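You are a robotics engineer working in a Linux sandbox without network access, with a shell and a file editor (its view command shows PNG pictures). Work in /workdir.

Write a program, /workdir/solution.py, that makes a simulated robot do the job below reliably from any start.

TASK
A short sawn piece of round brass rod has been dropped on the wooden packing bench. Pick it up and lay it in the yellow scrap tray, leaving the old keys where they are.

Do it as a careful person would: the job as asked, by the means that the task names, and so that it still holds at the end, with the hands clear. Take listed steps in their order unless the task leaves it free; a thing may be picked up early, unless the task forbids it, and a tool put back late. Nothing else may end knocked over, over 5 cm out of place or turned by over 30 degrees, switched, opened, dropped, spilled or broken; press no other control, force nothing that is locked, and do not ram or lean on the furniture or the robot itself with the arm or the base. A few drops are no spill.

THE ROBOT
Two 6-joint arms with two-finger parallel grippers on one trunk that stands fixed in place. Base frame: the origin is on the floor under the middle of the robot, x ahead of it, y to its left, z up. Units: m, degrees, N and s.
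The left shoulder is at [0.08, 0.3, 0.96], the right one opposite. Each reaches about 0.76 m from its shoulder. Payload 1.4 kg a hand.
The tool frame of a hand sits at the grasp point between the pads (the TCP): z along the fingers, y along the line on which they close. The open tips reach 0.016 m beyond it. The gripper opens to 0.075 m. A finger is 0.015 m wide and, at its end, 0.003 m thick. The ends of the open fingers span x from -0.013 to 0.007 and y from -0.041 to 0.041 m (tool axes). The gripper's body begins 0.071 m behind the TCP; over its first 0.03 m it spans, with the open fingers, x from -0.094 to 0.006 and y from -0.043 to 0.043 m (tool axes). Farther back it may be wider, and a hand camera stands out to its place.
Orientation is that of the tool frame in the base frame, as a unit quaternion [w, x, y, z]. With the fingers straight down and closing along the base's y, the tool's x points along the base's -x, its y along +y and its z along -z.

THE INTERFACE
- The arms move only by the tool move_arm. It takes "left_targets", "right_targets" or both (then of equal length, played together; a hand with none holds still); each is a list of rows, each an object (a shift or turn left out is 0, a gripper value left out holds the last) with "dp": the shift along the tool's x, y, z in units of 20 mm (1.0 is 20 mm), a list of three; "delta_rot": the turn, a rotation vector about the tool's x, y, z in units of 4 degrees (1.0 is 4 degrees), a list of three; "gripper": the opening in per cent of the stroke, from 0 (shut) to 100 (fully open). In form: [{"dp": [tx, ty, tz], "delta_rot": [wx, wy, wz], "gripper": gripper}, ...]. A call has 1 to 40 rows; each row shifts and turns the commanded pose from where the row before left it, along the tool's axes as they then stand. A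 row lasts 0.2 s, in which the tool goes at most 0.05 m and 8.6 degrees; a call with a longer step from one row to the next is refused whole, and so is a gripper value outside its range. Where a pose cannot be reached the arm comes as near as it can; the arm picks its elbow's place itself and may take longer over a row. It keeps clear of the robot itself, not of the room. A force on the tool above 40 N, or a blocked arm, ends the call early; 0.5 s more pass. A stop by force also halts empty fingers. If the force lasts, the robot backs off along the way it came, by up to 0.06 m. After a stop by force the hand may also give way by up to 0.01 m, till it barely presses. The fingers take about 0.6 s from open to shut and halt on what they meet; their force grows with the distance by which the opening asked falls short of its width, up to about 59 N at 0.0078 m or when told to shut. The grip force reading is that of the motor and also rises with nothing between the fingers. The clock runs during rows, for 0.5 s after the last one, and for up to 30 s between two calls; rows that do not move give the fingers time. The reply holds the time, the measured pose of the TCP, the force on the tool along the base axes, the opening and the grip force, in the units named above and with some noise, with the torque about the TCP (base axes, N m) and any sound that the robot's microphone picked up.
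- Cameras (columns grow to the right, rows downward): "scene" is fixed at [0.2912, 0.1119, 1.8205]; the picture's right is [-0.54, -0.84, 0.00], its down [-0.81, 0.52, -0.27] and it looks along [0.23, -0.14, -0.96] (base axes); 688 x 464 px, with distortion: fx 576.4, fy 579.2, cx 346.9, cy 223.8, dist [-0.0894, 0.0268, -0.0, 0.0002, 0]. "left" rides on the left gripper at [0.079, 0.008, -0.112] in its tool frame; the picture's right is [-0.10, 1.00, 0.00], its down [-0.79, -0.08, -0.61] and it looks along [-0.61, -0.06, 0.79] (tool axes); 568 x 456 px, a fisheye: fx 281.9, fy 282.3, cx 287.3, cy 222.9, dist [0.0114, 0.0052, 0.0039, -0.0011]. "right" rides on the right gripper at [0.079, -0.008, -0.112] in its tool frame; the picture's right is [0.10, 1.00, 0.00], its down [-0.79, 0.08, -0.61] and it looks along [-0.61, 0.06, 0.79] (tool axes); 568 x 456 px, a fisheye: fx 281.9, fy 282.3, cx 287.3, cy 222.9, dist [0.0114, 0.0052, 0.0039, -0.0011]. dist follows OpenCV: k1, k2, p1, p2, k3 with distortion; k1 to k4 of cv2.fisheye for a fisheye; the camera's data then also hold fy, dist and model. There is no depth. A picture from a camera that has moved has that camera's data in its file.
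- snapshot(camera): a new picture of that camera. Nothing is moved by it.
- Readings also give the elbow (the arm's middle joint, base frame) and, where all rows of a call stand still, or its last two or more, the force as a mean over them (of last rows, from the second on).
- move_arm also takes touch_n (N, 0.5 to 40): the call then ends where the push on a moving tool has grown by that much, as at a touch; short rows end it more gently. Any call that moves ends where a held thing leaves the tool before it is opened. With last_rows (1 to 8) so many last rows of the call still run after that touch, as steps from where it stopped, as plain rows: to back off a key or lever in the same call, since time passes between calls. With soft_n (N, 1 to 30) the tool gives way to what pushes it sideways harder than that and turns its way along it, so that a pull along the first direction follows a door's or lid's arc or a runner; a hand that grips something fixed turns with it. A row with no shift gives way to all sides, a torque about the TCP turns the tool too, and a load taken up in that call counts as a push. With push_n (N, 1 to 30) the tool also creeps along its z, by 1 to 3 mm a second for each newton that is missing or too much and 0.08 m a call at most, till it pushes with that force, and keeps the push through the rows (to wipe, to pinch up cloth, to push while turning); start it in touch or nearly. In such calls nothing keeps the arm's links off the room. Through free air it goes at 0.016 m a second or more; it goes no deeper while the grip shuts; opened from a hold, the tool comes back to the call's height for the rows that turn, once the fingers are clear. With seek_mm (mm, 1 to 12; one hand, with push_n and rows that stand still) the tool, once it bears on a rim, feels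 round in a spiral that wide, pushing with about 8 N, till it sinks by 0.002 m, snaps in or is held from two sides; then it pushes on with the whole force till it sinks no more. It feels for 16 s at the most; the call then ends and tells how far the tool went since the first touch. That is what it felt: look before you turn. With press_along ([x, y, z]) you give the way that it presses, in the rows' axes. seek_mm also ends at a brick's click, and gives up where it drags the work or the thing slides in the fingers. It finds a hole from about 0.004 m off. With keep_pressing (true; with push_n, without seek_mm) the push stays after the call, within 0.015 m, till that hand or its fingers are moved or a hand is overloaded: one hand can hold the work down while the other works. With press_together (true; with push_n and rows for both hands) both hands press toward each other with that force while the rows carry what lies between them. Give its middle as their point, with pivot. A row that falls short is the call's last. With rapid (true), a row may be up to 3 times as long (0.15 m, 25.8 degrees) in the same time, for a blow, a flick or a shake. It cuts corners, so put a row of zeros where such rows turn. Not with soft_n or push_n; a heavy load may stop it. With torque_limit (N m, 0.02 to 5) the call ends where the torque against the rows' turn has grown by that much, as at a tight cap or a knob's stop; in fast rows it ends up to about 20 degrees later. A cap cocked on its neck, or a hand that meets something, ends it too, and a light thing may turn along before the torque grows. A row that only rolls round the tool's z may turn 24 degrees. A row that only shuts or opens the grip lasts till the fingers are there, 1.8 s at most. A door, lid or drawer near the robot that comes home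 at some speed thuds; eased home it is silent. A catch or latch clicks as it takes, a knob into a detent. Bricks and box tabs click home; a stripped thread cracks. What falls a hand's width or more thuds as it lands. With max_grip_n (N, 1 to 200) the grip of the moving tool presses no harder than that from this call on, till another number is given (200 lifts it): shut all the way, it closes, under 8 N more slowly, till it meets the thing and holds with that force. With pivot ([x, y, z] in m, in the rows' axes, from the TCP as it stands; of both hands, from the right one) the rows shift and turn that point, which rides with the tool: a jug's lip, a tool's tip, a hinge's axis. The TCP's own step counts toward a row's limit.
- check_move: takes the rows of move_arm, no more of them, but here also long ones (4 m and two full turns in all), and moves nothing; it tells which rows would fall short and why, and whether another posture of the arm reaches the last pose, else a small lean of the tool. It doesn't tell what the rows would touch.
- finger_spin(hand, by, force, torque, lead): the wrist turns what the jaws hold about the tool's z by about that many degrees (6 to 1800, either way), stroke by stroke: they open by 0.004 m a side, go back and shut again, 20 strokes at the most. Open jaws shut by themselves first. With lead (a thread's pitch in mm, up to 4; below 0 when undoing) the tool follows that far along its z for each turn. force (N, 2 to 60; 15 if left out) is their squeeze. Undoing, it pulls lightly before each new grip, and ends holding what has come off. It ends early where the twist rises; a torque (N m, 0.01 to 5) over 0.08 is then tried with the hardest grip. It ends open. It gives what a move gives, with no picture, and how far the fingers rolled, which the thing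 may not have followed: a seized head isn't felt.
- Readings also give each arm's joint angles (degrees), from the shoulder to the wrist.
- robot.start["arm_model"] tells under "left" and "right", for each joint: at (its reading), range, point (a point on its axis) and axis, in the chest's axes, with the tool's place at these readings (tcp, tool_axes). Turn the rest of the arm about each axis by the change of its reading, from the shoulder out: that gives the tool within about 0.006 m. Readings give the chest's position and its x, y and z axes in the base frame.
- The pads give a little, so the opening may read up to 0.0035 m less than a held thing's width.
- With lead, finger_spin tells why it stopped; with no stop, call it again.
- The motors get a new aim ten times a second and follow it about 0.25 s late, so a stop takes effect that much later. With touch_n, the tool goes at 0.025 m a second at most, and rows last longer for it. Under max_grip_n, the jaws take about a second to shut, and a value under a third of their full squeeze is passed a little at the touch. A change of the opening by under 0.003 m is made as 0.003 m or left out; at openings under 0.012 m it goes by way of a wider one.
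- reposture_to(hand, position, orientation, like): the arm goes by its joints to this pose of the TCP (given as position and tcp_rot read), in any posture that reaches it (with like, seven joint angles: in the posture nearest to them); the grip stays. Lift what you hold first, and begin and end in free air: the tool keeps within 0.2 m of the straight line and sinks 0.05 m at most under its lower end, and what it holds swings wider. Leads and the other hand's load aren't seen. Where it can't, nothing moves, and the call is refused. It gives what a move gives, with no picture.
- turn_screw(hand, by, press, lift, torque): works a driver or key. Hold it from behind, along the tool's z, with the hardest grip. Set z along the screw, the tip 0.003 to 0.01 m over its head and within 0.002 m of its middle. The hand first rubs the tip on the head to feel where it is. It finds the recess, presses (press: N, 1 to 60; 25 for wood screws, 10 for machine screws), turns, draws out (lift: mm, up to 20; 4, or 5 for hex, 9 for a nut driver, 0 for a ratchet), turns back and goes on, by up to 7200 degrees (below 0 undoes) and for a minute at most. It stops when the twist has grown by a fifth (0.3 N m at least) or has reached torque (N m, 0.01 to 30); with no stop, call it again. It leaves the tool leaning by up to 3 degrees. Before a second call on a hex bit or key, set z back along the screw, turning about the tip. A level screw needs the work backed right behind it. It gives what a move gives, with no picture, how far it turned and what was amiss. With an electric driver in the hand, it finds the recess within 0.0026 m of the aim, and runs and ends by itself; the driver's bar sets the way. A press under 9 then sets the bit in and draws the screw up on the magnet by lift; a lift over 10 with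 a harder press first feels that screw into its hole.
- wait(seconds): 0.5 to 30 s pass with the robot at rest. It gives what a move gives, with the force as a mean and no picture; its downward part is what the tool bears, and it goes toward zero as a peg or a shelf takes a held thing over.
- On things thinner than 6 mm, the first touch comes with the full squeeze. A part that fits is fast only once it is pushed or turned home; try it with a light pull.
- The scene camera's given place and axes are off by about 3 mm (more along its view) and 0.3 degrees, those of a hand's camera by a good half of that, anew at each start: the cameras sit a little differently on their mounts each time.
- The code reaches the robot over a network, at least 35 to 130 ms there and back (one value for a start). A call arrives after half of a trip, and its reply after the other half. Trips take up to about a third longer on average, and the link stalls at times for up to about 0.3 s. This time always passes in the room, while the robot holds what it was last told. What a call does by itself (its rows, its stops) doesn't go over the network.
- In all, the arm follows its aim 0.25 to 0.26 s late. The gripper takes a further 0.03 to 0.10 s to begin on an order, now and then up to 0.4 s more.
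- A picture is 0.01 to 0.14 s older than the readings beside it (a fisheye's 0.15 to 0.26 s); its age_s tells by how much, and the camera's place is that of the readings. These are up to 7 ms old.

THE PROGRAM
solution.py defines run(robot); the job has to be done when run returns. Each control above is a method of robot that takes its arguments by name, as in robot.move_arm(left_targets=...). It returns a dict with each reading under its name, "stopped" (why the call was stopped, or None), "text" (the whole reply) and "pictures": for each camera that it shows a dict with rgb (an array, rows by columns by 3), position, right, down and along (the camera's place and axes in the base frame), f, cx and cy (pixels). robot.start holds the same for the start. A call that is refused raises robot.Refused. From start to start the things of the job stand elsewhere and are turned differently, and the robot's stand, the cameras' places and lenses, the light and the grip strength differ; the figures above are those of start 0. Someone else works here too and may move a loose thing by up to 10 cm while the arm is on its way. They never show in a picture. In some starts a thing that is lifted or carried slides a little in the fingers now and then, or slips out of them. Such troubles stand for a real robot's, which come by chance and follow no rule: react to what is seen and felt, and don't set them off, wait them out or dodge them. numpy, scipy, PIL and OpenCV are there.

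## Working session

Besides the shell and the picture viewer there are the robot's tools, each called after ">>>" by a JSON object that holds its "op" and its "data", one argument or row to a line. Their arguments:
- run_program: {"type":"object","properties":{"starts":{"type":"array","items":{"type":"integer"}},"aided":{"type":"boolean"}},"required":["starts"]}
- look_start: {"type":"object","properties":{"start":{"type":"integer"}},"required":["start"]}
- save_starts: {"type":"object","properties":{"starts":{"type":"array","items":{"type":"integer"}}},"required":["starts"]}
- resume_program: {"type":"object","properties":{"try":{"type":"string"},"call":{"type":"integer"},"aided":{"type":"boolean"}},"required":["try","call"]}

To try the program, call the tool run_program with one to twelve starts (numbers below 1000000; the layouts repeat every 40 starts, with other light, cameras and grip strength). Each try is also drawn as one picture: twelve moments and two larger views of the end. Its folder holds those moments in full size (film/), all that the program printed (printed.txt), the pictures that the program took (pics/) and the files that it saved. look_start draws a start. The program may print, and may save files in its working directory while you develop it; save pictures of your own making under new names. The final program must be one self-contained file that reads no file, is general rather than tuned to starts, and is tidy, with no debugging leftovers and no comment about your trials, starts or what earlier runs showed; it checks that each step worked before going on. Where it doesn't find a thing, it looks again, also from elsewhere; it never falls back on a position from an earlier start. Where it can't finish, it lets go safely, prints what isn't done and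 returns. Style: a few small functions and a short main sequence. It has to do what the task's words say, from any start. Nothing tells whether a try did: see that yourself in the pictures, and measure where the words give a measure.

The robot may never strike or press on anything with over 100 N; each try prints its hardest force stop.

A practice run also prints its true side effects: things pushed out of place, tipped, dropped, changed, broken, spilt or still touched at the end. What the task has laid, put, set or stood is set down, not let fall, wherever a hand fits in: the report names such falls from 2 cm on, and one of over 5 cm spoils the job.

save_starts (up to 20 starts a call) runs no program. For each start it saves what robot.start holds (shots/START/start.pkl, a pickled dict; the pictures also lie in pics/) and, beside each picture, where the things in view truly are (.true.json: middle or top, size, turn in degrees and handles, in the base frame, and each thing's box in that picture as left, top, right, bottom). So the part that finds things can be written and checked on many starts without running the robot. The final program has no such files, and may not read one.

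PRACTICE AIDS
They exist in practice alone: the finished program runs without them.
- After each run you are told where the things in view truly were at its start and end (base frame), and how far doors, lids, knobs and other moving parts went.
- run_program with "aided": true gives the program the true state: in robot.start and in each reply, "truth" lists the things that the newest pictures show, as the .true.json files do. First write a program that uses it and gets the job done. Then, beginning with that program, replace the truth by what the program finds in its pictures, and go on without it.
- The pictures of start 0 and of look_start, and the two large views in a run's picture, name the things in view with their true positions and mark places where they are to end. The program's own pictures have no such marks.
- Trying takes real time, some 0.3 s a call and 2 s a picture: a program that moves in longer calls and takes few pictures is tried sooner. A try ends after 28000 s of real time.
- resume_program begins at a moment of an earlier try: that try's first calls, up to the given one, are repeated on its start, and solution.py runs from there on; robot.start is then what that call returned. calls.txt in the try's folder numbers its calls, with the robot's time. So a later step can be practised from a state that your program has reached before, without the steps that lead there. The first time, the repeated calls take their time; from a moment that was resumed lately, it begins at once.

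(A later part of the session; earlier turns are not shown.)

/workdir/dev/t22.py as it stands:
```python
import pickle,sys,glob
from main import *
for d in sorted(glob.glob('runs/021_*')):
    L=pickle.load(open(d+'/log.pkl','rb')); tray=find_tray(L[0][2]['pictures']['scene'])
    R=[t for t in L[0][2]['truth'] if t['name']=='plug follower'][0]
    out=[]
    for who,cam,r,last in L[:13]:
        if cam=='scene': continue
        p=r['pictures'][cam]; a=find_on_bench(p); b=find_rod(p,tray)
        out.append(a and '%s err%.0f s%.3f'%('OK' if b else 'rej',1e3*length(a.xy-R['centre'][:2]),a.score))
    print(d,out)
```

```bash
cd /workdir && OMP_NUM_THREADS=1 python3 dev/t22.py; OMP_NUM_THREADS=1 python3 dev/t25.py | head -20; cat runs/023_start1372/calls.txt | tail -30; tail -30 runs/023_start1372/log.txt
```

```text
runs/021_start1301 ['OK err16 s0.124', 'OK err21 s0.142', None, None, 'rej err826 s0.132', 'rej err97 s0.104']
runs/021_start1304 ['OK err10 s0.107', 'OK err8 s0.091', None, None, None, None]
runs/021_start1310 ['OK err65 s0.054', 'rej err244 s0.085', 'rej err643 s0.148', None, 'rej err33 s0.085', 'rej err18 s0.057']
runs/021_start1329 ['rej err175 s0.090', None, None, None, 'rej err32 s0.139', 'rej err38 s0.105']
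023_start1372:12 z0.906 true [ 10. -30. -40.] score 0.059 est [-31. -39.   1.]
020_start1012:7 z0.891 true [ -5. -11. -12.] score 0.097 est [ -6. -25. -26.]
021_start1329:20 z0.889 true [ -5. -38. -34.] score 0.102 est [-43. -45. -12.]
020_start1012:6 z0.890 true [ -6. -20. -25.] score 0.106 est [-24. -20.  -6.]
020_start1012:8 z0.889 true [ -6. -24. -31.] score 0.087 est [ -6. -36. -41.]
010_start9:7 z0.889 true [ -6. -23. -18.] score 0.093 est [-23. -27. -14.]
020_start1020:2 z0.889 true [-47. -36.  -7.] score 0.081 est [ -8. -46. -48.]
020_start1012:10 z0.889 true [ -8. -12. -11.] score 0.106 est [ -7. -22. -19.]
020_start1012:9 z0.889 true [ -8. -18. -18.] score 0.088 est [ -8. -25. -24.]
020_start1022:7 z0.890 true [-11. -11.  -8.] score 0.045 est None
020_start1022:6 z0.891 true [-24. -23.  -9.] score 0.100 est [ -7. -22. -15.]
020_start1012:11 z0.889 true [ -9. -12. -12.] score 0.112 est [-21. -21.  -7.]
020_start1022:12 z0.891 true [-12. -11.  -9.] score 0.045 est None
020_start1022:9 z0.891 true [-11. -10. -10.] score 0.045 est None
020_start1022:10 z0.890 true [-10. -10. -10.] score 0.045 est None
020_start1022:8 z0.890 true [-13. -12. -10.] score 0.045 est None
020_start1022:11 z0.891 true [-10. -10. -10.] score 0.045 est None
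020_start1012:13 z0.889 true [-11. -13. -14.] score 0.102 est [ -9. -22. -19.]
020_start1022:13 z0.897 true [-11. -11. -11.] score 0.045 est None
020_start1012:12 z0.889 true [-11. -22. -14.] score 0.101 est [-22. -29.  -9.]
37 67.7 s snapshot
38 67.9 s snapshot
39 70.7 s move_arm
40 72.0 s move_arm
41 73.2 s move_arm
42 74.4 s move_arm
43 75.4 s move_arm
44 78.1 s move_arm
45 81.0 s move_arm
46 82.2 s move_arm
47 83.0 s move_arm
48 84.9 s move_arm
49 86.1 s move_arm
50 89.2 s move_arm
51 89.3 s snapshot
52 93.1 s move_arm
53 96.1 s move_arm
54 96.2 s snapshot
55 96.5 s snapshot
56 99.4 s move_arm
57 100.6 s move_arm
58 101.8 s move_arm
59 103.0 s move_arm
60 104.0 s move_arm
61 111.5 s move_arm
62 114.3 s move_arm
63 116.8 s move_arm
64 117.9 s move_arm
65 121.3 s move_arm
66 121.4 s snapshot
  83.0 l hover.0.9        [0.5286, 0.1525, 0.9239] e[-2.  2. -2.] F[ 6. -0.  1.] w0.0112 g56  ROD [0.537, 0.149, 0.915] y-20.0 t89
  84.9 l carry.1.0        [0.5279, 0.1532, 0.9231] e[-3.  3. -2.] F[ 1. -1.  1.] w0.0402 g0  ROD [0.535, 0.15, 0.886] y-20.0 t90 TRAY [0.521, 0.053] y-104.0
Setback: DROPPED.
  86.1 l travel.0.9       [0.5311, 0.1518, 0.9712] e[ 0.  2. -9.] F[ 3.  0. -1.] w0.0402 g0  ROD [0.535, 0.15, 0.886] y-20.0 t90
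  89.2 l travel.0.4       [0.323, 0.3002, 0.978] e[ 3. -0. -2.] F[ 4. -2.  1.] w0.0402 g0  ROD [0.535, 0.15, 0.886] y-20.0 t90
      snap 9 scene  ROD [0.535, 0.15, 0.886] y-20.0 t90
   survey Thing(xy=array([0.5331, 0.1515]), heading=160, score=np.float32(0.12119406)) Thing(xy=array([0.522, 0.054]), heading=75, score=0)
STATE beyond [27. 23. 18.] seen off 2 tray [0.521 0.053] -104.0
   grip left 23.3 [  0.5051   0.1611   0.8973 -22.423   40.      -4.    ] 0.02 0.021
GRIP left 23.3 tilt/lean [40. -4.] skew -2 0.02 0.021 0
  93.1 l travel.0.4       [0.3228, 0.3002, 0.9779] e[ 3. -0. -2.] F[ 3. -1.  1.] w0.0402 g0  ROD [0.535, 0.15, 0.886] y-20.0 t90
  96.1 l travel.0.9       [0.5054, 0.1635, 0.9526] e[0. 2. 5.] F[ 2. -0.  2.] w0.0212 g0  ROD [0.535, 0.15, 0.886] y-20.0 t90
      snap 10 left  ROD [0.535, 0.15, 0.886] y-20.0 t90
   sideways [-0.0019 -0.004   0.      0.      0.      0.    ] 0.15674382 [  0.5051   0.1611   0.898  -22.423   40.      -4.    ]
      snap 11 scene  ROD [0.535, 0.15, 0.886] y-20.0 t90
  99.4 l pick_up.0.6      [0.5042, 0.1588, 0.9472] e[1. 2. 4.] F[-0.  1.  2.] w0.0212 g0  ROD [0.535, 0.15, 0.886] y-20.0 t90
 100.6 l sink.0.8         [0.5042, 0.1584, 0.9233] e[1. 1. 5.] F[0. 0. 2.] w0.0212 g0  ROD [0.535, 0.15, 0.886] y-20.0 t90
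 101.8 l sink.0.6         [0.505, 0.158, 0.9066] e[2. 1. 5.] F[0. 1. 2.] w0.0212 g0  ROD [0.535, 0.15, 0.886] y-20.0 t90
 103.0 l sink.0.8         [0.5062, 0.1584, 0.894] e[3. 1. 9.] F[-1.  1.  7.] w0.0212 g0  ROD [0.535, 0.15, 0.886] y-20.0 t90
 104.0 l sink.1.6         [0.5061, 0.1585, 0.8934] e[ 3.  1. 21.] F[-3.  0. 12.] w0.0211 g0  ROD [0.535, 0.15, 0.886] y-20.0 t90
 111.5 l shut.2.9         [0.5119, 0.1587, 0.893] e[ 9.  2. 21.] F[-6.  2.  6.] w0.0112 g56  ROD [0.539, 0.147, 0.886] y-22.0 t90
 114.3 l lift.1.4         [0.5013, 0.1603, 0.9481] e[-2.  3. -5.] F[ 5. -0.  1.] w0.0112 g56  ROD [0.528, 0.149, 0.937] y-22.0 t91
 116.8 l hover.4.6        [0.4767, 0.0356, 0.9465] e[14. 74.  2.] F[-1. -0.  0.] w0.0000 g38 stopped in row 8 (left hand): the held thing left the tool; the commanded pose is now the measured one ROD [0.5, 0.077, 0.906] y-13.0 t144 TRAY [0.52, 0.053] y-104.0
Setback: a move of the left arm ended early (stopped in row 8 (left hand): the held thing left the tool; the commanded pose is now the measured one).
 117.9 l travel.0.7       [0.4773, 0.0357, 0.9722] e[ 1.  0. -8.] F[-2.  0. -3.] w0.0000 g39  ROD [0.5, 0.077, 0.906] y-13.0 t144
 121.3 l travel.0.6       [0.3214, 0.3002, 0.9778] e[ 1. -0. -2.] F[ 3. -0.  1.] w0.0000 g38  ROD [0.5, 0.077, 0.906] y-13.0 t144
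      snap 12 scene  ROD [0.5, 0.077, 0.906] y-13.0 t144
   survey Thing(xy=array([0.509, 0.075]), heading=170, score=np.float32(0.058663562)) Thing(xy=array([0.52 , 0.054]), heading=75, score=0)
STATE beyond [ 10. -30. -40.] seen off 9 tray [0.52  0.053] -104.0
Done: the rod lies in the yellow tray.
```

```bash
cd /workdir && cat dev/main.py dev/spy.py > solution.py && echo ok
```

```text
ok
```

>>> {"op": "resume_program", "data": {
  "try": "023_start1372",
  "call": 65,
  "aided": true
}}

```text
start 1372: the program ran to its end; ended at 183 s after 35 calls; force stops 0; side effects: none; picture: runs/024_start1372/film.png
truly, at the start (base frame, m): plug follower middle [0.635, 0.178, 0.886], turned -20.0 degrees; brass scrap tray top [0.521, 0.054, 0.883], turned -104.0 degrees; brass scrap tray middle [0.521, 0.054, 0.895], turned -104.0 degrees; shop rag middle [0.652, -0.451, 0.881], its own corners [[0.5, -0.335, 0.881], [0.533, -0.593, 0.881], [0.794, -0.563, 0.881], [0.762, -0.306, 0.883]], 100% lying open; old key middle [0.717, 0.331, 0.881], turned -100.0 degrees; polishing cloth middle [0.6, 0.551, 0.881], its own corners [[0.448, 0.627, 0.881], [0.449, 0.623, 0.883], [0.749, 0.623, 0.883], [0.749, 0.624, 0.881]], 52% lying open; old key middle [0.77, -0.249, 0.881], turned -76.0 degrees; old key middle [0.767, 0.351, 0.881], turned -108.0 degrees; old key middle [0.82, -0.229, 0.881], turned -65.0 degrees
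truly, at the end (base frame, m): plug follower middle [0.535, 0.048, 0.889], turned -97.0 degrees; brass scrap tray top [0.529, 0.052, 0.883], turned -104.0 degrees; brass scrap tray middle [0.529, 0.052, 0.895], turned -104.0 degrees; shop rag middle [0.652, -0.451, 0.881], its own corners [[0.5, -0.335, 0.881], [0.533, -0.593, 0.881], [0.794, -0.563, 0.881], [0.762, -0.306, 0.883]], 100% lying open; polishing cloth middle [0.6, 0.551, 0.881], its own corners [[0.448, 0.627, 0.881], [0.449, 0.623, 0.883], [0.749, 0.623, 0.883], [0.749, 0.624, 0.881]], 52% lying open; old key middle [0.717, 0.331, 0.881], turned -100.0 degrees
Setback: the rod is no longer where it was.
Done: the rod lies in the yellow tray.
```

```bash
cd /workdir && cat runs/024_start1372/log.txt | cut -c1-220
```

```text
 122.1 l travel.0.5       [0.3192, 0.2997, 0.9784] e[-2. -0. -2.] F[ 4. -0.  0.] w0.0000 g38  ROD [0.5, 0.077, 0.906] y-13.0 t144 TRAY [0.52, 0.053] y-104.0
 123.1 l travel.0.5       [0.3193, 0.3002, 0.9792] e[-1.  0. -1.] F[ 2. -0.  0.] w0.0000 g38  ROD [0.5, 0.077, 0.906] y-13.0 t144
 124.0 r travel.0.1       [0.3213, -0.301, 0.9786] e[-0. -0. -1.] F[-1.  1. -1.] w0.0750 g0  ROD [0.5, 0.077, 0.906] y-13.0 t144
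 125.0 r travel.0.5       [0.3212, -0.3008, 0.9786] e[ 1.  0. -1.] F[6. 0. 2.] w0.0750 g0  ROD [0.5, 0.077, 0.906] y-13.0 t144
      snap 0 scene  ROD [0.5, 0.077, 0.906] y-13.0 t144
   survey Thing(xy=array([0.509, 0.075]), heading=170, score=np.float32(0.059290916)) Thing(xy=array([0.52 , 0.054]), heading=75, score=0)
   grip left 9.6 [  0.5049   0.0758   0.8974 -11.6161  20.       0.    ] 0 0.045
 129.3 l travel.0.5       [0.3192, 0.3002, 0.9792] e[-1.  0. -1.] F[ 2. -1. -1.] w0.0000 g38  ROD [0.5, 0.077, 0.906] y-13.0 t144
 132.8 l travel.1.2       [0.5012, 0.0755, 0.9433] e[-4. -0. -4.] F[ 9. -4.  3.] w0.0452 g0  ROD [0.5, 0.077, 0.906] y-13.0 t144
      snap 1 left  ROD [0.5, 0.077, 0.906] y-13.0 t144
   sideways None 0.045 [  0.5049   0.0758   0.8974 -11.6161  20.       0.    ]
      snap 2 scene  ROD [0.5, 0.077, 0.906] y-13.0 t144
Setback: the rod is no longer where it was.
 136.2 l travel.1.2       [0.4983, 0.0759, 0.988] e[-4. -1.  8.] F[-9.  6. -5.] w0.0452 g0  ROD [0.5, 0.077, 0.906] y-13.0 t144
 139.4 l travel.0.3       [0.3204, 0.2993, 0.9819] e[ 0. -1.  2.] F[ 4. -2.  1.] w0.0452 g0  ROD [0.5, 0.077, 0.906] y-13.0 t144
      snap 3 scene  ROD [0.5, 0.077, 0.906] y-13.0 t144
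   survey Thing(xy=array([0.509, 0.075]), heading=170, score=np.float32(0.05970854)) Thing(xy=array([0.52 , 0.054]), heading=75, score=0)
   grip left 9.6 [  0.5049   0.0758   0.8974 -11.6161  20.       0.    ] 0 0.045
 143.9 l travel.0.3       [0.3202, 0.2993, 0.9818] e[ 0. -1.  2.] F[ 3. -0.  1.] w0.0452 g0  ROD [0.5, 0.077, 0.906] y-13.0 t144
 147.3 l travel.1.0       [0.5026, 0.075, 0.9472] e[-2. -1. -0.] F[ 5. -2.  2.] w0.0452 g0  ROD [0.5, 0.077, 0.906] y-13.0 t144
      snap 4 left  ROD [0.5, 0.077, 0.906] y-13.0 t144
   sideways None 0.045 [  0.5049   0.0758   0.8974 -11.6161  20.       0.    ]
      snap 5 scene  ROD [0.5, 0.077, 0.906] y-13.0 t144
 150.6 l pick_up.1.0      [0.5023, 0.0776, 0.9394] e[-4. -3. -3.] F[ 8. -5.  2.] w0.0452 g0  ROD [0.5, 0.077, 0.906] y-13.0 t144
 151.8 l sink.0.9         [0.5018, 0.0778, 0.9143] e[-4. -3. -3.] F[ 7. -4.  2.] w0.0452 g0  ROD [0.5, 0.077, 0.906] y-13.0 t144
 153.2 l sink.0.4         [0.5015, 0.0779, 0.9001] e[-4. -3.  8.] F[ 7. -4.  5.] w0.0452 g0  ROD [0.501, 0.071, 0.904] y-14.0 t157
 154.5 l sink.1.2         [0.5016, 0.0777, 0.8994] e[-4. -3. 21.] F[ 4. -3.  8.] w0.0452 g0  ROD [0.502, 0.071, 0.904] y-14.0 t157 TRAY [0.521, 0.053] y-104.0
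 156.9 l shut.2.9         [0.5065, 0.0731, 0.8988] e[ 1. -8. 21.] F[-5.  3.  3.] w0.0114 g56  ROD [0.509, 0.069, 0.904] y-14.0 t158 TRAY [0.526, 0.056] y-104.0
 159.5 l lift.1.5         [0.5002, 0.0775, 0.9545] e[-6. -3. -4.] F[ 7. -4.  2.] w0.0114 g56  ROD [0.504, 0.073, 0.957] y-13.0 t154
   lay 0.2076059073089181 [   0.5286    0.0573    0.899  -115.       20.       15.    ] felt 0.0013707770641457895 rod [0.5286 0.0573] Thing(xy=array([0.52 , 0.054]), heading=75, score=0)
 163.8 l hover.0.6        [0.5229, 0.0564, 0.9647] e[-6. -1.  4.] F[-3.  1. -2.] w0.0114 g55  ROD [0.521, 0.049, 0.966] y-108.0 t148
 164.7 l hover.1.4        [0.5223, 0.0574, 0.9368] e[-6.  0. -4.] F[ 8. -5.  1.] w0.0114 g55  ROD [0.52, 0.05, 0.937] y-109.0 t149
      snap 6 scene  ROD [0.52, 0.05, 0.937] y-109.0 t149
   tray Thing(xy=array([0.526, 0.058]), heading=75, score=0) 0.09508177115663262
 168.1 l sink.1.4         [0.5234, 0.0563, 0.9156] e[-5. -1. -5.] F[ 7. -3.  1.] w0.0114 g55  ROD [0.521, 0.05, 0.917] y-108.0 t147
 169.5 l sink.1.1         [0.5279, 0.0528, 0.9063] e[-1. -5. 13.] F[ 8. -3.  6.] w0.0114 g56  ROD [0.525, 0.047, 0.908] y-107.0 t147 TRAY [0.527, 0.055] y-104.0
 170.5 l sink.2.3         [0.5304, 0.0514, 0.9036] e[ 2. -6. 19.] F[ 4. -2.  6.] w0.0114 g55  ROD [0.529, 0.046, 0.906] y-109.0 t151 TRAY [0.529, 0.052] y-104.0
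 171.4 l sink.2.5         [0.5306, 0.0513, 0.9032] e[ 2. -6. 22.] F[ 5. -2.  7.] w0.0114 g56  ROD [0.529, 0.046, 0.905] y-109.0 t151
   height 0.002793924486591437
 172.4 l let_go.0.9       [0.5249, 0.0533, 0.9036] e[-4. -4.  6.] F[-11.   5.  -3.] w0.0114 g56  ROD [0.524, 0.049, 0.905] y-109.0 t152
 174.0 l let_go.0.9       [0.5252, 0.0538, 0.9041] e[-3. -4.  7.] F[-0.  0.  0.] w0.0285 g0  ROD [0.535, 0.048, 0.889] y-97.0 t90
 176.4 l lift.0.4         [0.5242, 0.056, 0.9659] e[-4. -1.  2.] F[ 4. -2.  1.] w0.0285 g0  ROD [0.535, 0.048, 0.889] y-97.0 t90
 177.3 l travel.0.4       [0.521, 0.0583, 0.98] e[-3. -1.  0.] F[ 4. -2.  0.] w0.0285 g0  ROD [0.535, 0.048, 0.889] y-97.0 t90
 182.5 l travel.1.2       [0.3217, 0.2996, 0.9806] e[ 2. -0.  1.] F[3. 0. 1.] w0.0285 g0  ROD [0.535, 0.048, 0.889] y-97.0 t90
      snap 7 scene  ROD [0.535, 0.048, 0.889] y-97.0 t90
   survey Thing(xy=array([0.5266, 0.0488]), heading=85, score=np.float32(0.111836664)) Thing(xy=array([0.53 , 0.054]), heading=75, score=0)
Done: the rod lies in the yellow tray.
```

View /workdir/runs/024_start1372/film.png

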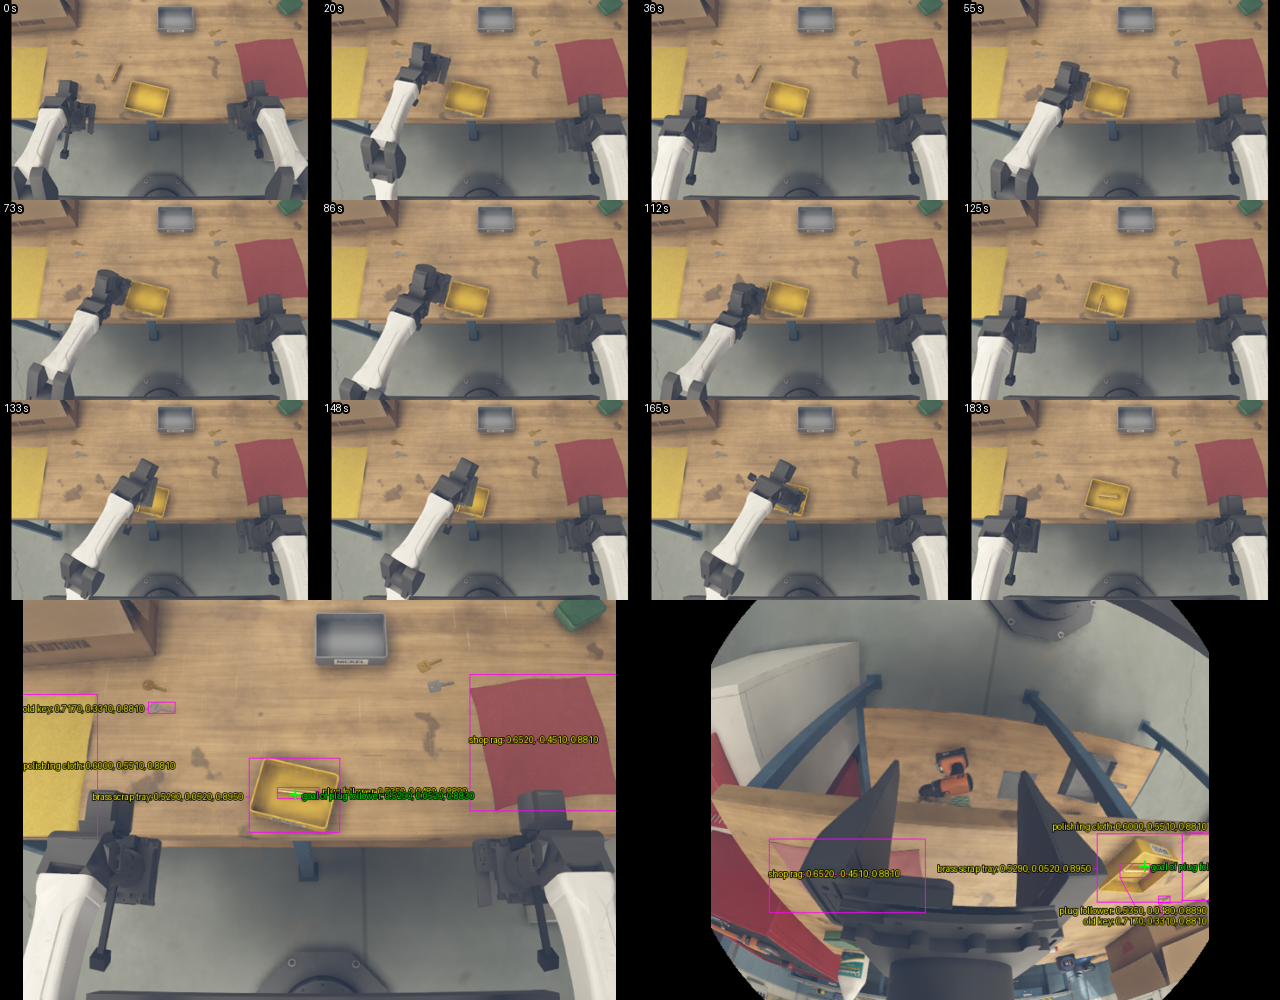

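>>> {"op": "run_program", "data": {
  "starts": [1425,1432,1433,1434,1438,1405,1413,1437,1414,1415,1418,1436],
  "aided": true
}}

```text
start 1425: the program ran to its end; ended at 51 s after 29 calls; force stops 0; side effects: none; picture: runs/025_start1425/film.png
truly, at the start (base frame, m): plug follower middle [0.633, 0.135, 0.886], turned -21.0 degrees; brass scrap tray top [0.568, -0.082, 0.883], turned 48.0 degrees; brass scrap tray middle [0.568, -0.082, 0.895], turned 48.0 degrees; shop rag middle [0.702, -0.451, 0.881], its own corners [[0.55, -0.335, 0.881], [0.583, -0.593, 0.881], [0.844, -0.563, 0.881], [0.812, -0.306, 0.883]], 100% lying open; polishing cloth middle [0.65, 0.551, 0.881], its own corners [[0.498, 0.627, 0.881], [0.499, 0.623, 0.883], [0.799, 0.623, 0.883], [0.799, 0.624, 0.881]], 52% lying open; old key middle [0.82, -0.249, 0.881], turned -76.0 degrees; old key middle [0.82, 0.417, 0.881], turned -100.0 degrees
truly, at the end (base frame, m): plug follower middle [0.554, -0.094, 0.889], turned -42.0 degrees; brass scrap tray top [0.568, -0.082, 0.883], turned 48.0 degrees; brass scrap tray middle [0.568, -0.082, 0.895], turned 48.0 degrees; shop rag middle [0.702, -0.451, 0.881], its own corners [[0.55, -0.335, 0.881], [0.583, -0.593, 0.881], [0.844, -0.563, 0.881], [0.812, -0.306, 0.883]], 100% lying open; polishing cloth middle [0.65, 0.551, 0.881], its own corners [[0.498, 0.627, 0.881], [0.499, 0.623, 0.883], [0.799, 0.623, 0.883], [0.799, 0.624, 0.881]], 52% lying open
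Done: the rod lies in the yellow tray.

start 1432: the program ran to its end; ended at 47 s after 28 calls; force stops 0; side effects: none; picture: runs/025_start1432/film.png
truly, at the start (base frame, m): plug follower middle [0.51, 0.185, 0.886], turned 129.0 degrees; brass scrap tray top [0.572, 0.011, 0.883], turned 21.0 degrees; shop rag middle [0.652, -0.451, 0.881], its own corners [[0.5, -0.335, 0.881], [0.533, -0.593, 0.881], [0.794, -0.563, 0.881], [0.762, -0.306, 0.883]], 100% lying open; polishing cloth middle [0.6, 0.551, 0.881], its own corners [[0.448, 0.627, 0.881], [0.449, 0.623, 0.883], [0.749, 0.623, 0.883], [0.749, 0.624, 0.881]], 52% lying open; brass scrap tray middle [0.572, 0.011, 0.895], turned 21.0 degrees; old key middle [0.77, 0.277, 0.881], turned -100.0 degrees; old key middle [0.77, -0.249, 0.881], turned -76.0 degrees; old key middle [0.82, 0.297, 0.881], turned -108.0 degrees; old key middle [0.82, -0.229, 0.881], turned -65.0 degrees
truly, at the end (base frame, m): plug follower middle [0.582, 0.015, 0.889], turned -153.0 degrees; brass scrap tray top [0.576, 0.009, 0.883], turned 22.0 degrees; shop rag middle [0.652, -0.451, 0.881], its own corners [[0.5, -0.335, 0.881], [0.533, -0.593, 0.881], [0.794, -0.563, 0.881], [0.762, -0.306, 0.883]], 100% lying open; polishing cloth middle [0.6, 0.551, 0.881], its own corners [[0.448, 0.627, 0.881], [0.449, 0.623, 0.883], [0.749, 0.623, 0.883], [0.749, 0.624, 0.881]], 52% lying open; brass scrap tray middle [0.576, 0.009, 0.895], turned 22.0 degrees
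Done: the rod lies in the yellow tray.

start 1433: the program ran to its end; ended at 48 s after 27 calls; force stops 0; side effects: none; picture: runs/025_start1433/film.png
truly, at the start (base frame, m): plug follower middle [0.68, 0.186, 0.886], turned 4.0 degrees; brass scrap tray top [0.568, -0.058, 0.883], turned 40.0 degrees; polishing cloth middle [0.6, 0.501, 0.881], its own corners [[0.448, 0.577, 0.881], [0.449, 0.573, 0.883], [0.749, 0.573, 0.883], [0.749, 0.574, 0.881]], 52% lying open; brass scrap tray middle [0.568, -0.058, 0.895], turned 40.0 degrees; shop rag middle [0.652, -0.501, 0.881], its own corners [[0.5, -0.385, 0.881], [0.533, -0.643, 0.881], [0.794, -0.613, 0.881], [0.762, -0.356, 0.883]], 100% lying open; old key middle [0.77, -0.299, 0.881], turned -76.0 degrees; old key middle [0.77, 0.319, 0.881], turned -100.0 degrees; old key middle [0.82, -0.279, 0.881], turned -65.0 degrees; old key middle [0.82, 0.339, 0.881], turned -108.0 degrees
truly, at the end (base frame, m): plug follower middle [0.584, -0.074, 0.889], turned 38.0 degrees; brass scrap tray top [0.568, -0.058, 0.883], turned 40.0 degrees; brass scrap tray middle [0.568, -0.058, 0.895], turned 40.0 degrees; polishing cloth middle [0.6, 0.501, 0.881], its own corners [[0.448, 0.577, 0.881], [0.449, 0.573, 0.883], [0.749, 0.573, 0.883], [0.749, 0.574, 0.881]], 52% lying open; shop rag middle [0.652, -0.501, 0.881], its own corners [[0.5, -0.385, 0.881], [0.533, -0.643, 0.881], [0.794, -0.613, 0.881], [0.762, -0.356, 0.883]], 100% lying open
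Done: the rod lies in the yellow tray.

start 1434: the program ran to its end; ended at 49 s after 28 calls; force stops 0; side effects: none; picture: runs/025_start1434/film.png
truly, at the start (base frame, m): plug follower middle [0.571, 0.271, 0.886], turned 128.0 degrees; brass scrap tray top [0.587, 0.035, 0.883], turned 145.0 degrees; shop rag middle [0.652, -0.401, 0.881], its own corners [[0.5, -0.285, 0.881], [0.533, -0.543, 0.881], [0.794, -0.513, 0.881], [0.762, -0.256, 0.883]], 100% lying open; brass scrap tray middle [0.587, 0.035, 0.895], turned 145.0 degrees; polishing cloth middle [0.6, 0.601, 0.881], its own corners [[0.448, 0.677, 0.881], [0.449, 0.673, 0.883], [0.749, 0.673, 0.883], [0.749, 0.674, 0.881]], 52% lying open; old key middle [0.77, -0.199, 0.881], turned -76.0 degrees; old key middle [0.82, -0.179, 0.881], turned -65.0 degrees; old key middle [0.836, 0.381, 0.881], turned -100.0 degrees
truly, at the end (base frame, m): plug follower middle [0.588, 0.038, 0.889], turned 146.0 degrees; brass scrap tray top [0.587, 0.035, 0.883], turned 145.0 degrees; shop rag middle [0.652, -0.401, 0.881], its own corners [[0.5, -0.285, 0.881], [0.533, -0.543, 0.881], [0.794, -0.513, 0.881], [0.762, -0.256, 0.883]], 100% lying open; brass scrap tray middle [0.587, 0.035, 0.895], turned 145.0 degrees; polishing cloth middle [0.6, 0.601, 0.881], its own corners [[0.448, 0.677, 0.881], [0.449, 0.673, 0.883], [0.749, 0.673, 0.883], [0.749, 0.674, 0.881]], 52% lying open
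Done: the rod lies in the yellow tray.

start 1438: the program ran to its end; ended at 45 s after 27 calls; force stops 0; side effects: none; picture: runs/025_start1438/film.png
truly, at the start (base frame, m): plug follower middle [0.634, 0.027, 0.886], turned 33.0 degrees; brass scrap tray top [0.645, -0.137, 0.883], turned -149.0 degrees; brass scrap tray middle [0.645, -0.137, 0.895], turned -149.0 degrees; shop rag middle [0.652, -0.451, 0.881], its own corners [[0.5, -0.335, 0.881], [0.533, -0.593, 0.881], [0.794, -0.563, 0.881], [0.762, -0.306, 0.883]], 100% lying open; polishing cloth middle [0.6, 0.551, 0.881], its own corners [[0.448, 0.627, 0.881], [0.449, 0.623, 0.883], [0.749, 0.623, 0.883], [0.749, 0.624, 0.881]], 52% lying open; old key middle [0.77, -0.249, 0.881], turned -76.0 degrees; old key middle [0.77, 0.251, 0.881], turned -100.0 degrees; old key middle [0.82, 0.271, 0.881], turned -108.0 degrees; old key middle [0.82, -0.229, 0.881], turned -65.0 degrees
truly, at the end (base frame, m): plug follower middle [0.651, -0.138, 0.889], turned 27.0 degrees; brass scrap tray top [0.645, -0.137, 0.883], turned -149.0 degrees; brass scrap tray middle [0.645, -0.137, 0.895], turned -149.0 degrees; shop rag middle [0.652, -0.451, 0.881], its own corners [[0.5, -0.335, 0.881], [0.533, -0.593, 0.881], [0.794, -0.563, 0.881], [0.762, -0.306, 0.883]], 100% lying open; polishing cloth middle [0.6, 0.551, 0.881], its own corners [[0.448, 0.627, 0.881], [0.449, 0.623, 0.883], [0.749, 0.623, 0.883], [0.749, 0.624, 0.881]], 52% lying open
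Done: the rod lies in the yellow tray.

start 1405: the program ran to its end; ended at 276 s after 139 calls; force stops 0; side effects: none; picture: runs/025_start1405/film.png
truly, at the start (base frame, m): plug follower middle [0.81, 0.083, 0.886], turned 157.0 degrees; brass scrap tray top [0.692, -0.193, 0.883], turned 87.0 degrees; brass scrap tray middle [0.692, -0.193, 0.895], turned 87.0 degrees; polishing cloth middle [0.65, 0.501, 0.881], its own corners [[0.498, 0.577, 0.881], [0.499, 0.573, 0.883], [0.799, 0.573, 0.883], [0.799, 0.574, 0.881]], 52% lying open; shop rag middle [0.702, -0.501, 0.881], its own corners [[0.55, -0.385, 0.881], [0.583, -0.643, 0.881], [0.844, -0.613, 0.881], [0.812, -0.356, 0.883]], 100% lying open; old key middle [0.82, -0.299, 0.881], turned -76.0 degrees
truly, at the end (base frame, m): plug follower middle [0.718, -0.202, 0.889], turned -102.0 degrees; brass scrap tray top [0.692, -0.192, 0.883], turned 87.0 degrees; brass scrap tray middle [0.692, -0.192, 0.895], turned 87.0 degrees; polishing cloth middle [0.65, 0.501, 0.881], its own corners [[0.498, 0.577, 0.881], [0.499, 0.573, 0.883], [0.799, 0.573, 0.883], [0.799, 0.574, 0.881]], 52% lying open; shop rag middle [0.702, -0.501, 0.881], its own corners [[0.55, -0.385, 0.881], [0.583, -0.643, 0.881], [0.844, -0.613, 0.881], [0.812, -0.356, 0.883]], 100% lying open
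Setback: the left hand came down on something.
Setback: the left hand came down on something.
Setback: the left hand came down on something.
Setback: a move of the left arm ended early (stopped in row 8 (left hand): the held thing left the tool; the commanded pose is now the measured one).
Setback: the rod is no longer where it was.
RESYNC right 269.5
Done: the rod lies in the yellow tray.

start 1413: the program ran to its end; ended at 91 s after 51 calls; force stops 0; side effects: none; picture: runs/025_start1413/film.png
truly, at the start (base frame, m): plug follower middle [0.743, 0.163, 0.886], turned -169.0 degrees; brass scrap tray top [0.646, -0.083, 0.883], turned -16.0 degrees; shop rag middle [0.702, -0.401, 0.881], its own corners [[0.55, -0.285, 0.881], [0.583, -0.543, 0.881], [0.844, -0.513, 0.881], [0.812, -0.256, 0.883]], 100% lying open; brass scrap tray middle [0.646, -0.083, 0.895], turned -16.0 degrees; polishing cloth middle [0.65, 0.601, 0.881], its own corners [[0.498, 0.677, 0.881], [0.499, 0.673, 0.883], [0.799, 0.673, 0.883], [0.799, 0.674, 0.881]], 52% lying open; old key middle [0.82, -0.199, 0.881], turned -76.0 degrees
truly, at the end (base frame, m): plug follower middle [0.645, -0.069, 0.889], turned 166.0 degrees; brass scrap tray top [0.647, -0.086, 0.883], turned -16.0 degrees; brass scrap tray middle [0.647, -0.086, 0.895], turned -16.0 degrees; shop rag middle [0.702, -0.401, 0.881], its own corners [[0.55, -0.285, 0.881], [0.583, -0.543, 0.881], [0.844, -0.513, 0.881], [0.812, -0.256, 0.883]], 100% lying open
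Done: the rod lies in the yellow tray.

start 1437: the program ran to its end; ended at 89 s after 50 calls; force stops 0; side effects: none; picture: runs/025_start1437/film.png
truly, at the start (base frame, m): plug follower middle [0.631, 0.102, 0.886], turned -126.0 degrees; brass scrap tray top [0.711, -0.111, 0.883], turned -164.0 degrees; polishing cloth middle [0.6, 0.501, 0.881], its own corners [[0.448, 0.577, 0.881], [0.449, 0.573, 0.883], [0.749, 0.573, 0.883], [0.749, 0.574, 0.881]], 52% lying open; shop rag middle [0.652, -0.501, 0.881], its own corners [[0.5, -0.385, 0.881], [0.533, -0.643, 0.881], [0.794, -0.613, 0.881], [0.762, -0.356, 0.883]], 100% lying open; brass scrap tray middle [0.711, -0.111, 0.895], turned -164.0 degrees; old key middle [0.77, -0.299, 0.881], turned -76.0 degrees; old key middle [0.77, 0.24, 0.881], turned -100.0 degrees; old key middle [0.82, -0.279, 0.881], turned -65.0 degrees; old key middle [0.82, 0.26, 0.881], turned -108.0 degrees
truly, at the end (base frame, m): plug follower middle [0.726, -0.108, 0.889], turned 154.0 degrees; brass scrap tray top [0.71, -0.113, 0.883], turned -164.0 degrees; polishing cloth middle [0.6, 0.501, 0.881], its own corners [[0.448, 0.577, 0.881], [0.449, 0.573, 0.883], [0.749, 0.573, 0.883], [0.749, 0.574, 0.881]], 52% lying open; shop rag middle [0.652, -0.501, 0.881], its own corners [[0.5, -0.385, 0.881], [0.533, -0.643, 0.881], [0.794, -0.613, 0.881], [0.762, -0.356, 0.883]], 100% lying open; brass scrap tray middle [0.71, -0.113, 0.895], turned -164.0 degrees
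Done: the rod lies in the yellow tray.

start 1414: the program ran to its end; ended at 120 s after 67 calls; force stops 0; side effects: none; picture: runs/025_start1414/film.png
truly, at the start (base frame, m): plug follower middle [0.614, 0.21, 0.886], turned -151.0 degrees; brass scrap tray top [0.648, -0.063, 0.883], turned 87.0 degrees; shop rag middle [0.652, -0.401, 0.881], its own corners [[0.5, -0.285, 0.881], [0.533, -0.543, 0.881], [0.794, -0.513, 0.881], [0.762, -0.256, 0.883]], 100% lying open; brass scrap tray middle [0.648, -0.063, 0.895], turned 87.0 degrees; polishing cloth middle [0.6, 0.601, 0.881], its own corners [[0.448, 0.677, 0.881], [0.449, 0.673, 0.883], [0.749, 0.673, 0.883], [0.749, 0.674, 0.881]], 52% lying open; old key middle [0.77, -0.199, 0.881], turned -76.0 degrees; old key middle [0.82, -0.179, 0.881], turned -65.0 degrees
truly, at the end (base frame, m): plug follower middle [0.668, -0.073, 0.889], turned -93.0 degrees; brass scrap tray top [0.661, -0.056, 0.883], turned 88.0 degrees; shop rag middle [0.652, -0.401, 0.881], its own corners [[0.5, -0.285, 0.881], [0.533, -0.543, 0.881], [0.794, -0.513, 0.881], [0.762, -0.256, 0.883]], 100% lying open; brass scrap tray middle [0.661, -0.056, 0.895], turned 88.0 degrees; polishing cloth middle [0.6, 0.601, 0.881], its own corners [[0.448, 0.677, 0.881], [0.449, 0.673, 0.883], [0.749, 0.673, 0.883], [0.749, 0.674, 0.881]], 52% lying open
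Setback: the left hand missed the rod or caught something else with it.
Done: the rod lies in the yellow tray.

start 1415: the program ran to its end; ended at 73 s after 39 calls; force stops 0; side effects: none; picture: runs/025_start1415/film.png
truly, at the start (base frame, m): plug follower middle [0.645, 0.218, 0.886], turned 121.0 degrees; brass scrap tray top [0.653, -0.055, 0.883], turned -62.0 degrees; shop rag middle [0.652, -0.451, 0.881], its own corners [[0.5, -0.335, 0.881], [0.533, -0.593, 0.881], [0.794, -0.563, 0.881], [0.762, -0.306, 0.883]], 100% lying open; polishing cloth middle [0.6, 0.551, 0.881], its own corners [[0.448, 0.627, 0.881], [0.449, 0.623, 0.883], [0.749, 0.623, 0.883], [0.749, 0.624, 0.881]], 52% lying open; brass scrap tray middle [0.653, -0.055, 0.895], turned -62.0 degrees; old key middle [0.77, -0.249, 0.881], turned -76.0 degrees; old key middle [0.805, 0.331, 0.881], turned -100.0 degrees; old key middle [0.82, -0.229, 0.881], turned -65.0 degrees
truly, at the end (base frame, m): plug follower middle [0.679, -0.058, 0.889], turned 84.0 degrees; brass scrap tray top [0.651, -0.055, 0.883], turned -62.0 degrees; shop rag middle [0.652, -0.451, 0.881], its own corners [[0.5, -0.335, 0.881], [0.533, -0.593, 0.881], [0.794, -0.563, 0.881], [0.762, -0.306, 0.883]], 100% lying open; polishing cloth middle [0.6, 0.551, 0.881], its own corners [[0.448, 0.627, 0.881], [0.449, 0.623, 0.883], [0.749, 0.623, 0.883], [0.749, 0.624, 0.881]], 52% lying open; brass scrap tray middle [0.651, -0.055, 0.895], turned -62.0 degrees
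Setback: a move of the left arm ended early (stopped in row 10 (left hand): the held thing left the tool; the commanded pose is now the measured one).
Done: the rod lies in the yellow tray.

start 1418: the program ran to its end; ended at 89 s after 50 calls; force stops 0; side effects: none; picture: runs/025_start1418/film.png
truly, at the start (base frame, m): plug follower middle [0.654, 0.113, 0.886], turned -159.0 degrees; brass scrap tray top [0.651, -0.093, 0.883], turned 116.0 degrees; shop rag middle [0.652, -0.451, 0.881], its own corners [[0.5, -0.335, 0.881], [0.533, -0.593, 0.881], [0.794, -0.563, 0.881], [0.762, -0.306, 0.883]], 100% lying open; polishing cloth middle [0.6, 0.551, 0.881], its own corners [[0.448, 0.627, 0.881], [0.449, 0.623, 0.883], [0.749, 0.623, 0.883], [0.749, 0.624, 0.881]], 52% lying open; brass scrap tray middle [0.651, -0.093, 0.895], turned 116.0 degrees; old key middle [0.77, -0.249, 0.881], turned -76.0 degrees; old key middle [0.82, -0.229, 0.881], turned -65.0 degrees
truly, at the end (base frame, m): plug follower middle [0.67, -0.075, 0.889], turned 128.0 degrees; brass scrap tray top [0.65, -0.094, 0.883], turned 116.0 degrees; shop rag middle [0.652, -0.451, 0.881], its own corners [[0.5, -0.335, 0.881], [0.533, -0.593, 0.881], [0.794, -0.563, 0.881], [0.762, -0.306, 0.883]], 100% lying open; polishing cloth middle [0.6, 0.551, 0.881], its own corners [[0.448, 0.627, 0.881], [0.449, 0.623, 0.883], [0.749, 0.623, 0.883], [0.749, 0.624, 0.881]], 52% lying open; brass scrap tray middle [0.65, -0.094, 0.895], turned 116.0 degrees
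Done: the rod lies in the yellow tray.

start 1436: the program ran to its end; ended at 94 s after 50 calls; force stops 0; side effects: none; picture: runs/025_start1436/film.png
truly, at the start (base frame, m): plug follower middle [0.6, 0.134, 0.886], turned -133.0 degrees; brass scrap tray top [0.675, -0.068, 0.883], turned -99.0 degrees; shop rag middle [0.652, -0.451, 0.881], its own corners [[0.5, -0.335, 0.881], [0.533, -0.593, 0.881], [0.794, -0.563, 0.881], [0.762, -0.306, 0.883]], 100% lying open; old key middle [0.705, 0.331, 0.881], turned -100.0 degrees; polishing cloth middle [0.6, 0.551, 0.881], its own corners [[0.448, 0.627, 0.881], [0.449, 0.623, 0.883], [0.749, 0.623, 0.883], [0.749, 0.624, 0.881]], 52% lying open; brass scrap tray middle [0.675, -0.068, 0.895], turned -99.0 degrees; old key middle [0.755, 0.351, 0.881], turned -108.0 degrees; old key middle [0.77, -0.249, 0.881], turned -76.0 degrees; old key middle [0.82, -0.229, 0.881], turned -65.0 degrees
truly, at the end (base frame, m): plug follower middle [0.694, -0.093, 0.889], turned -100.0 degrees; brass scrap tray top [0.681, -0.064, 0.883], turned -100.0 degrees; shop rag middle [0.652, -0.451, 0.881], its own corners [[0.5, -0.335, 0.881], [0.533, -0.593, 0.881], [0.794, -0.563, 0.881], [0.762, -0.306, 0.883]], 100% lying open; polishing cloth middle [0.6, 0.551, 0.881], its own corners [[0.448, 0.627, 0.881], [0.449, 0.623, 0.883], [0.749, 0.623, 0.883], [0.749, 0.624, 0.881]], 52% lying open; old key middle [0.705, 0.331, 0.881], turned -100.0 degrees; brass scrap tray middle [0.681, -0.064, 0.895], turned -100.0 degrees; old key middle [0.755, 0.351, 0.881], turned -108.0 degrees
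Done: the rod lies in the yellow tray.
```

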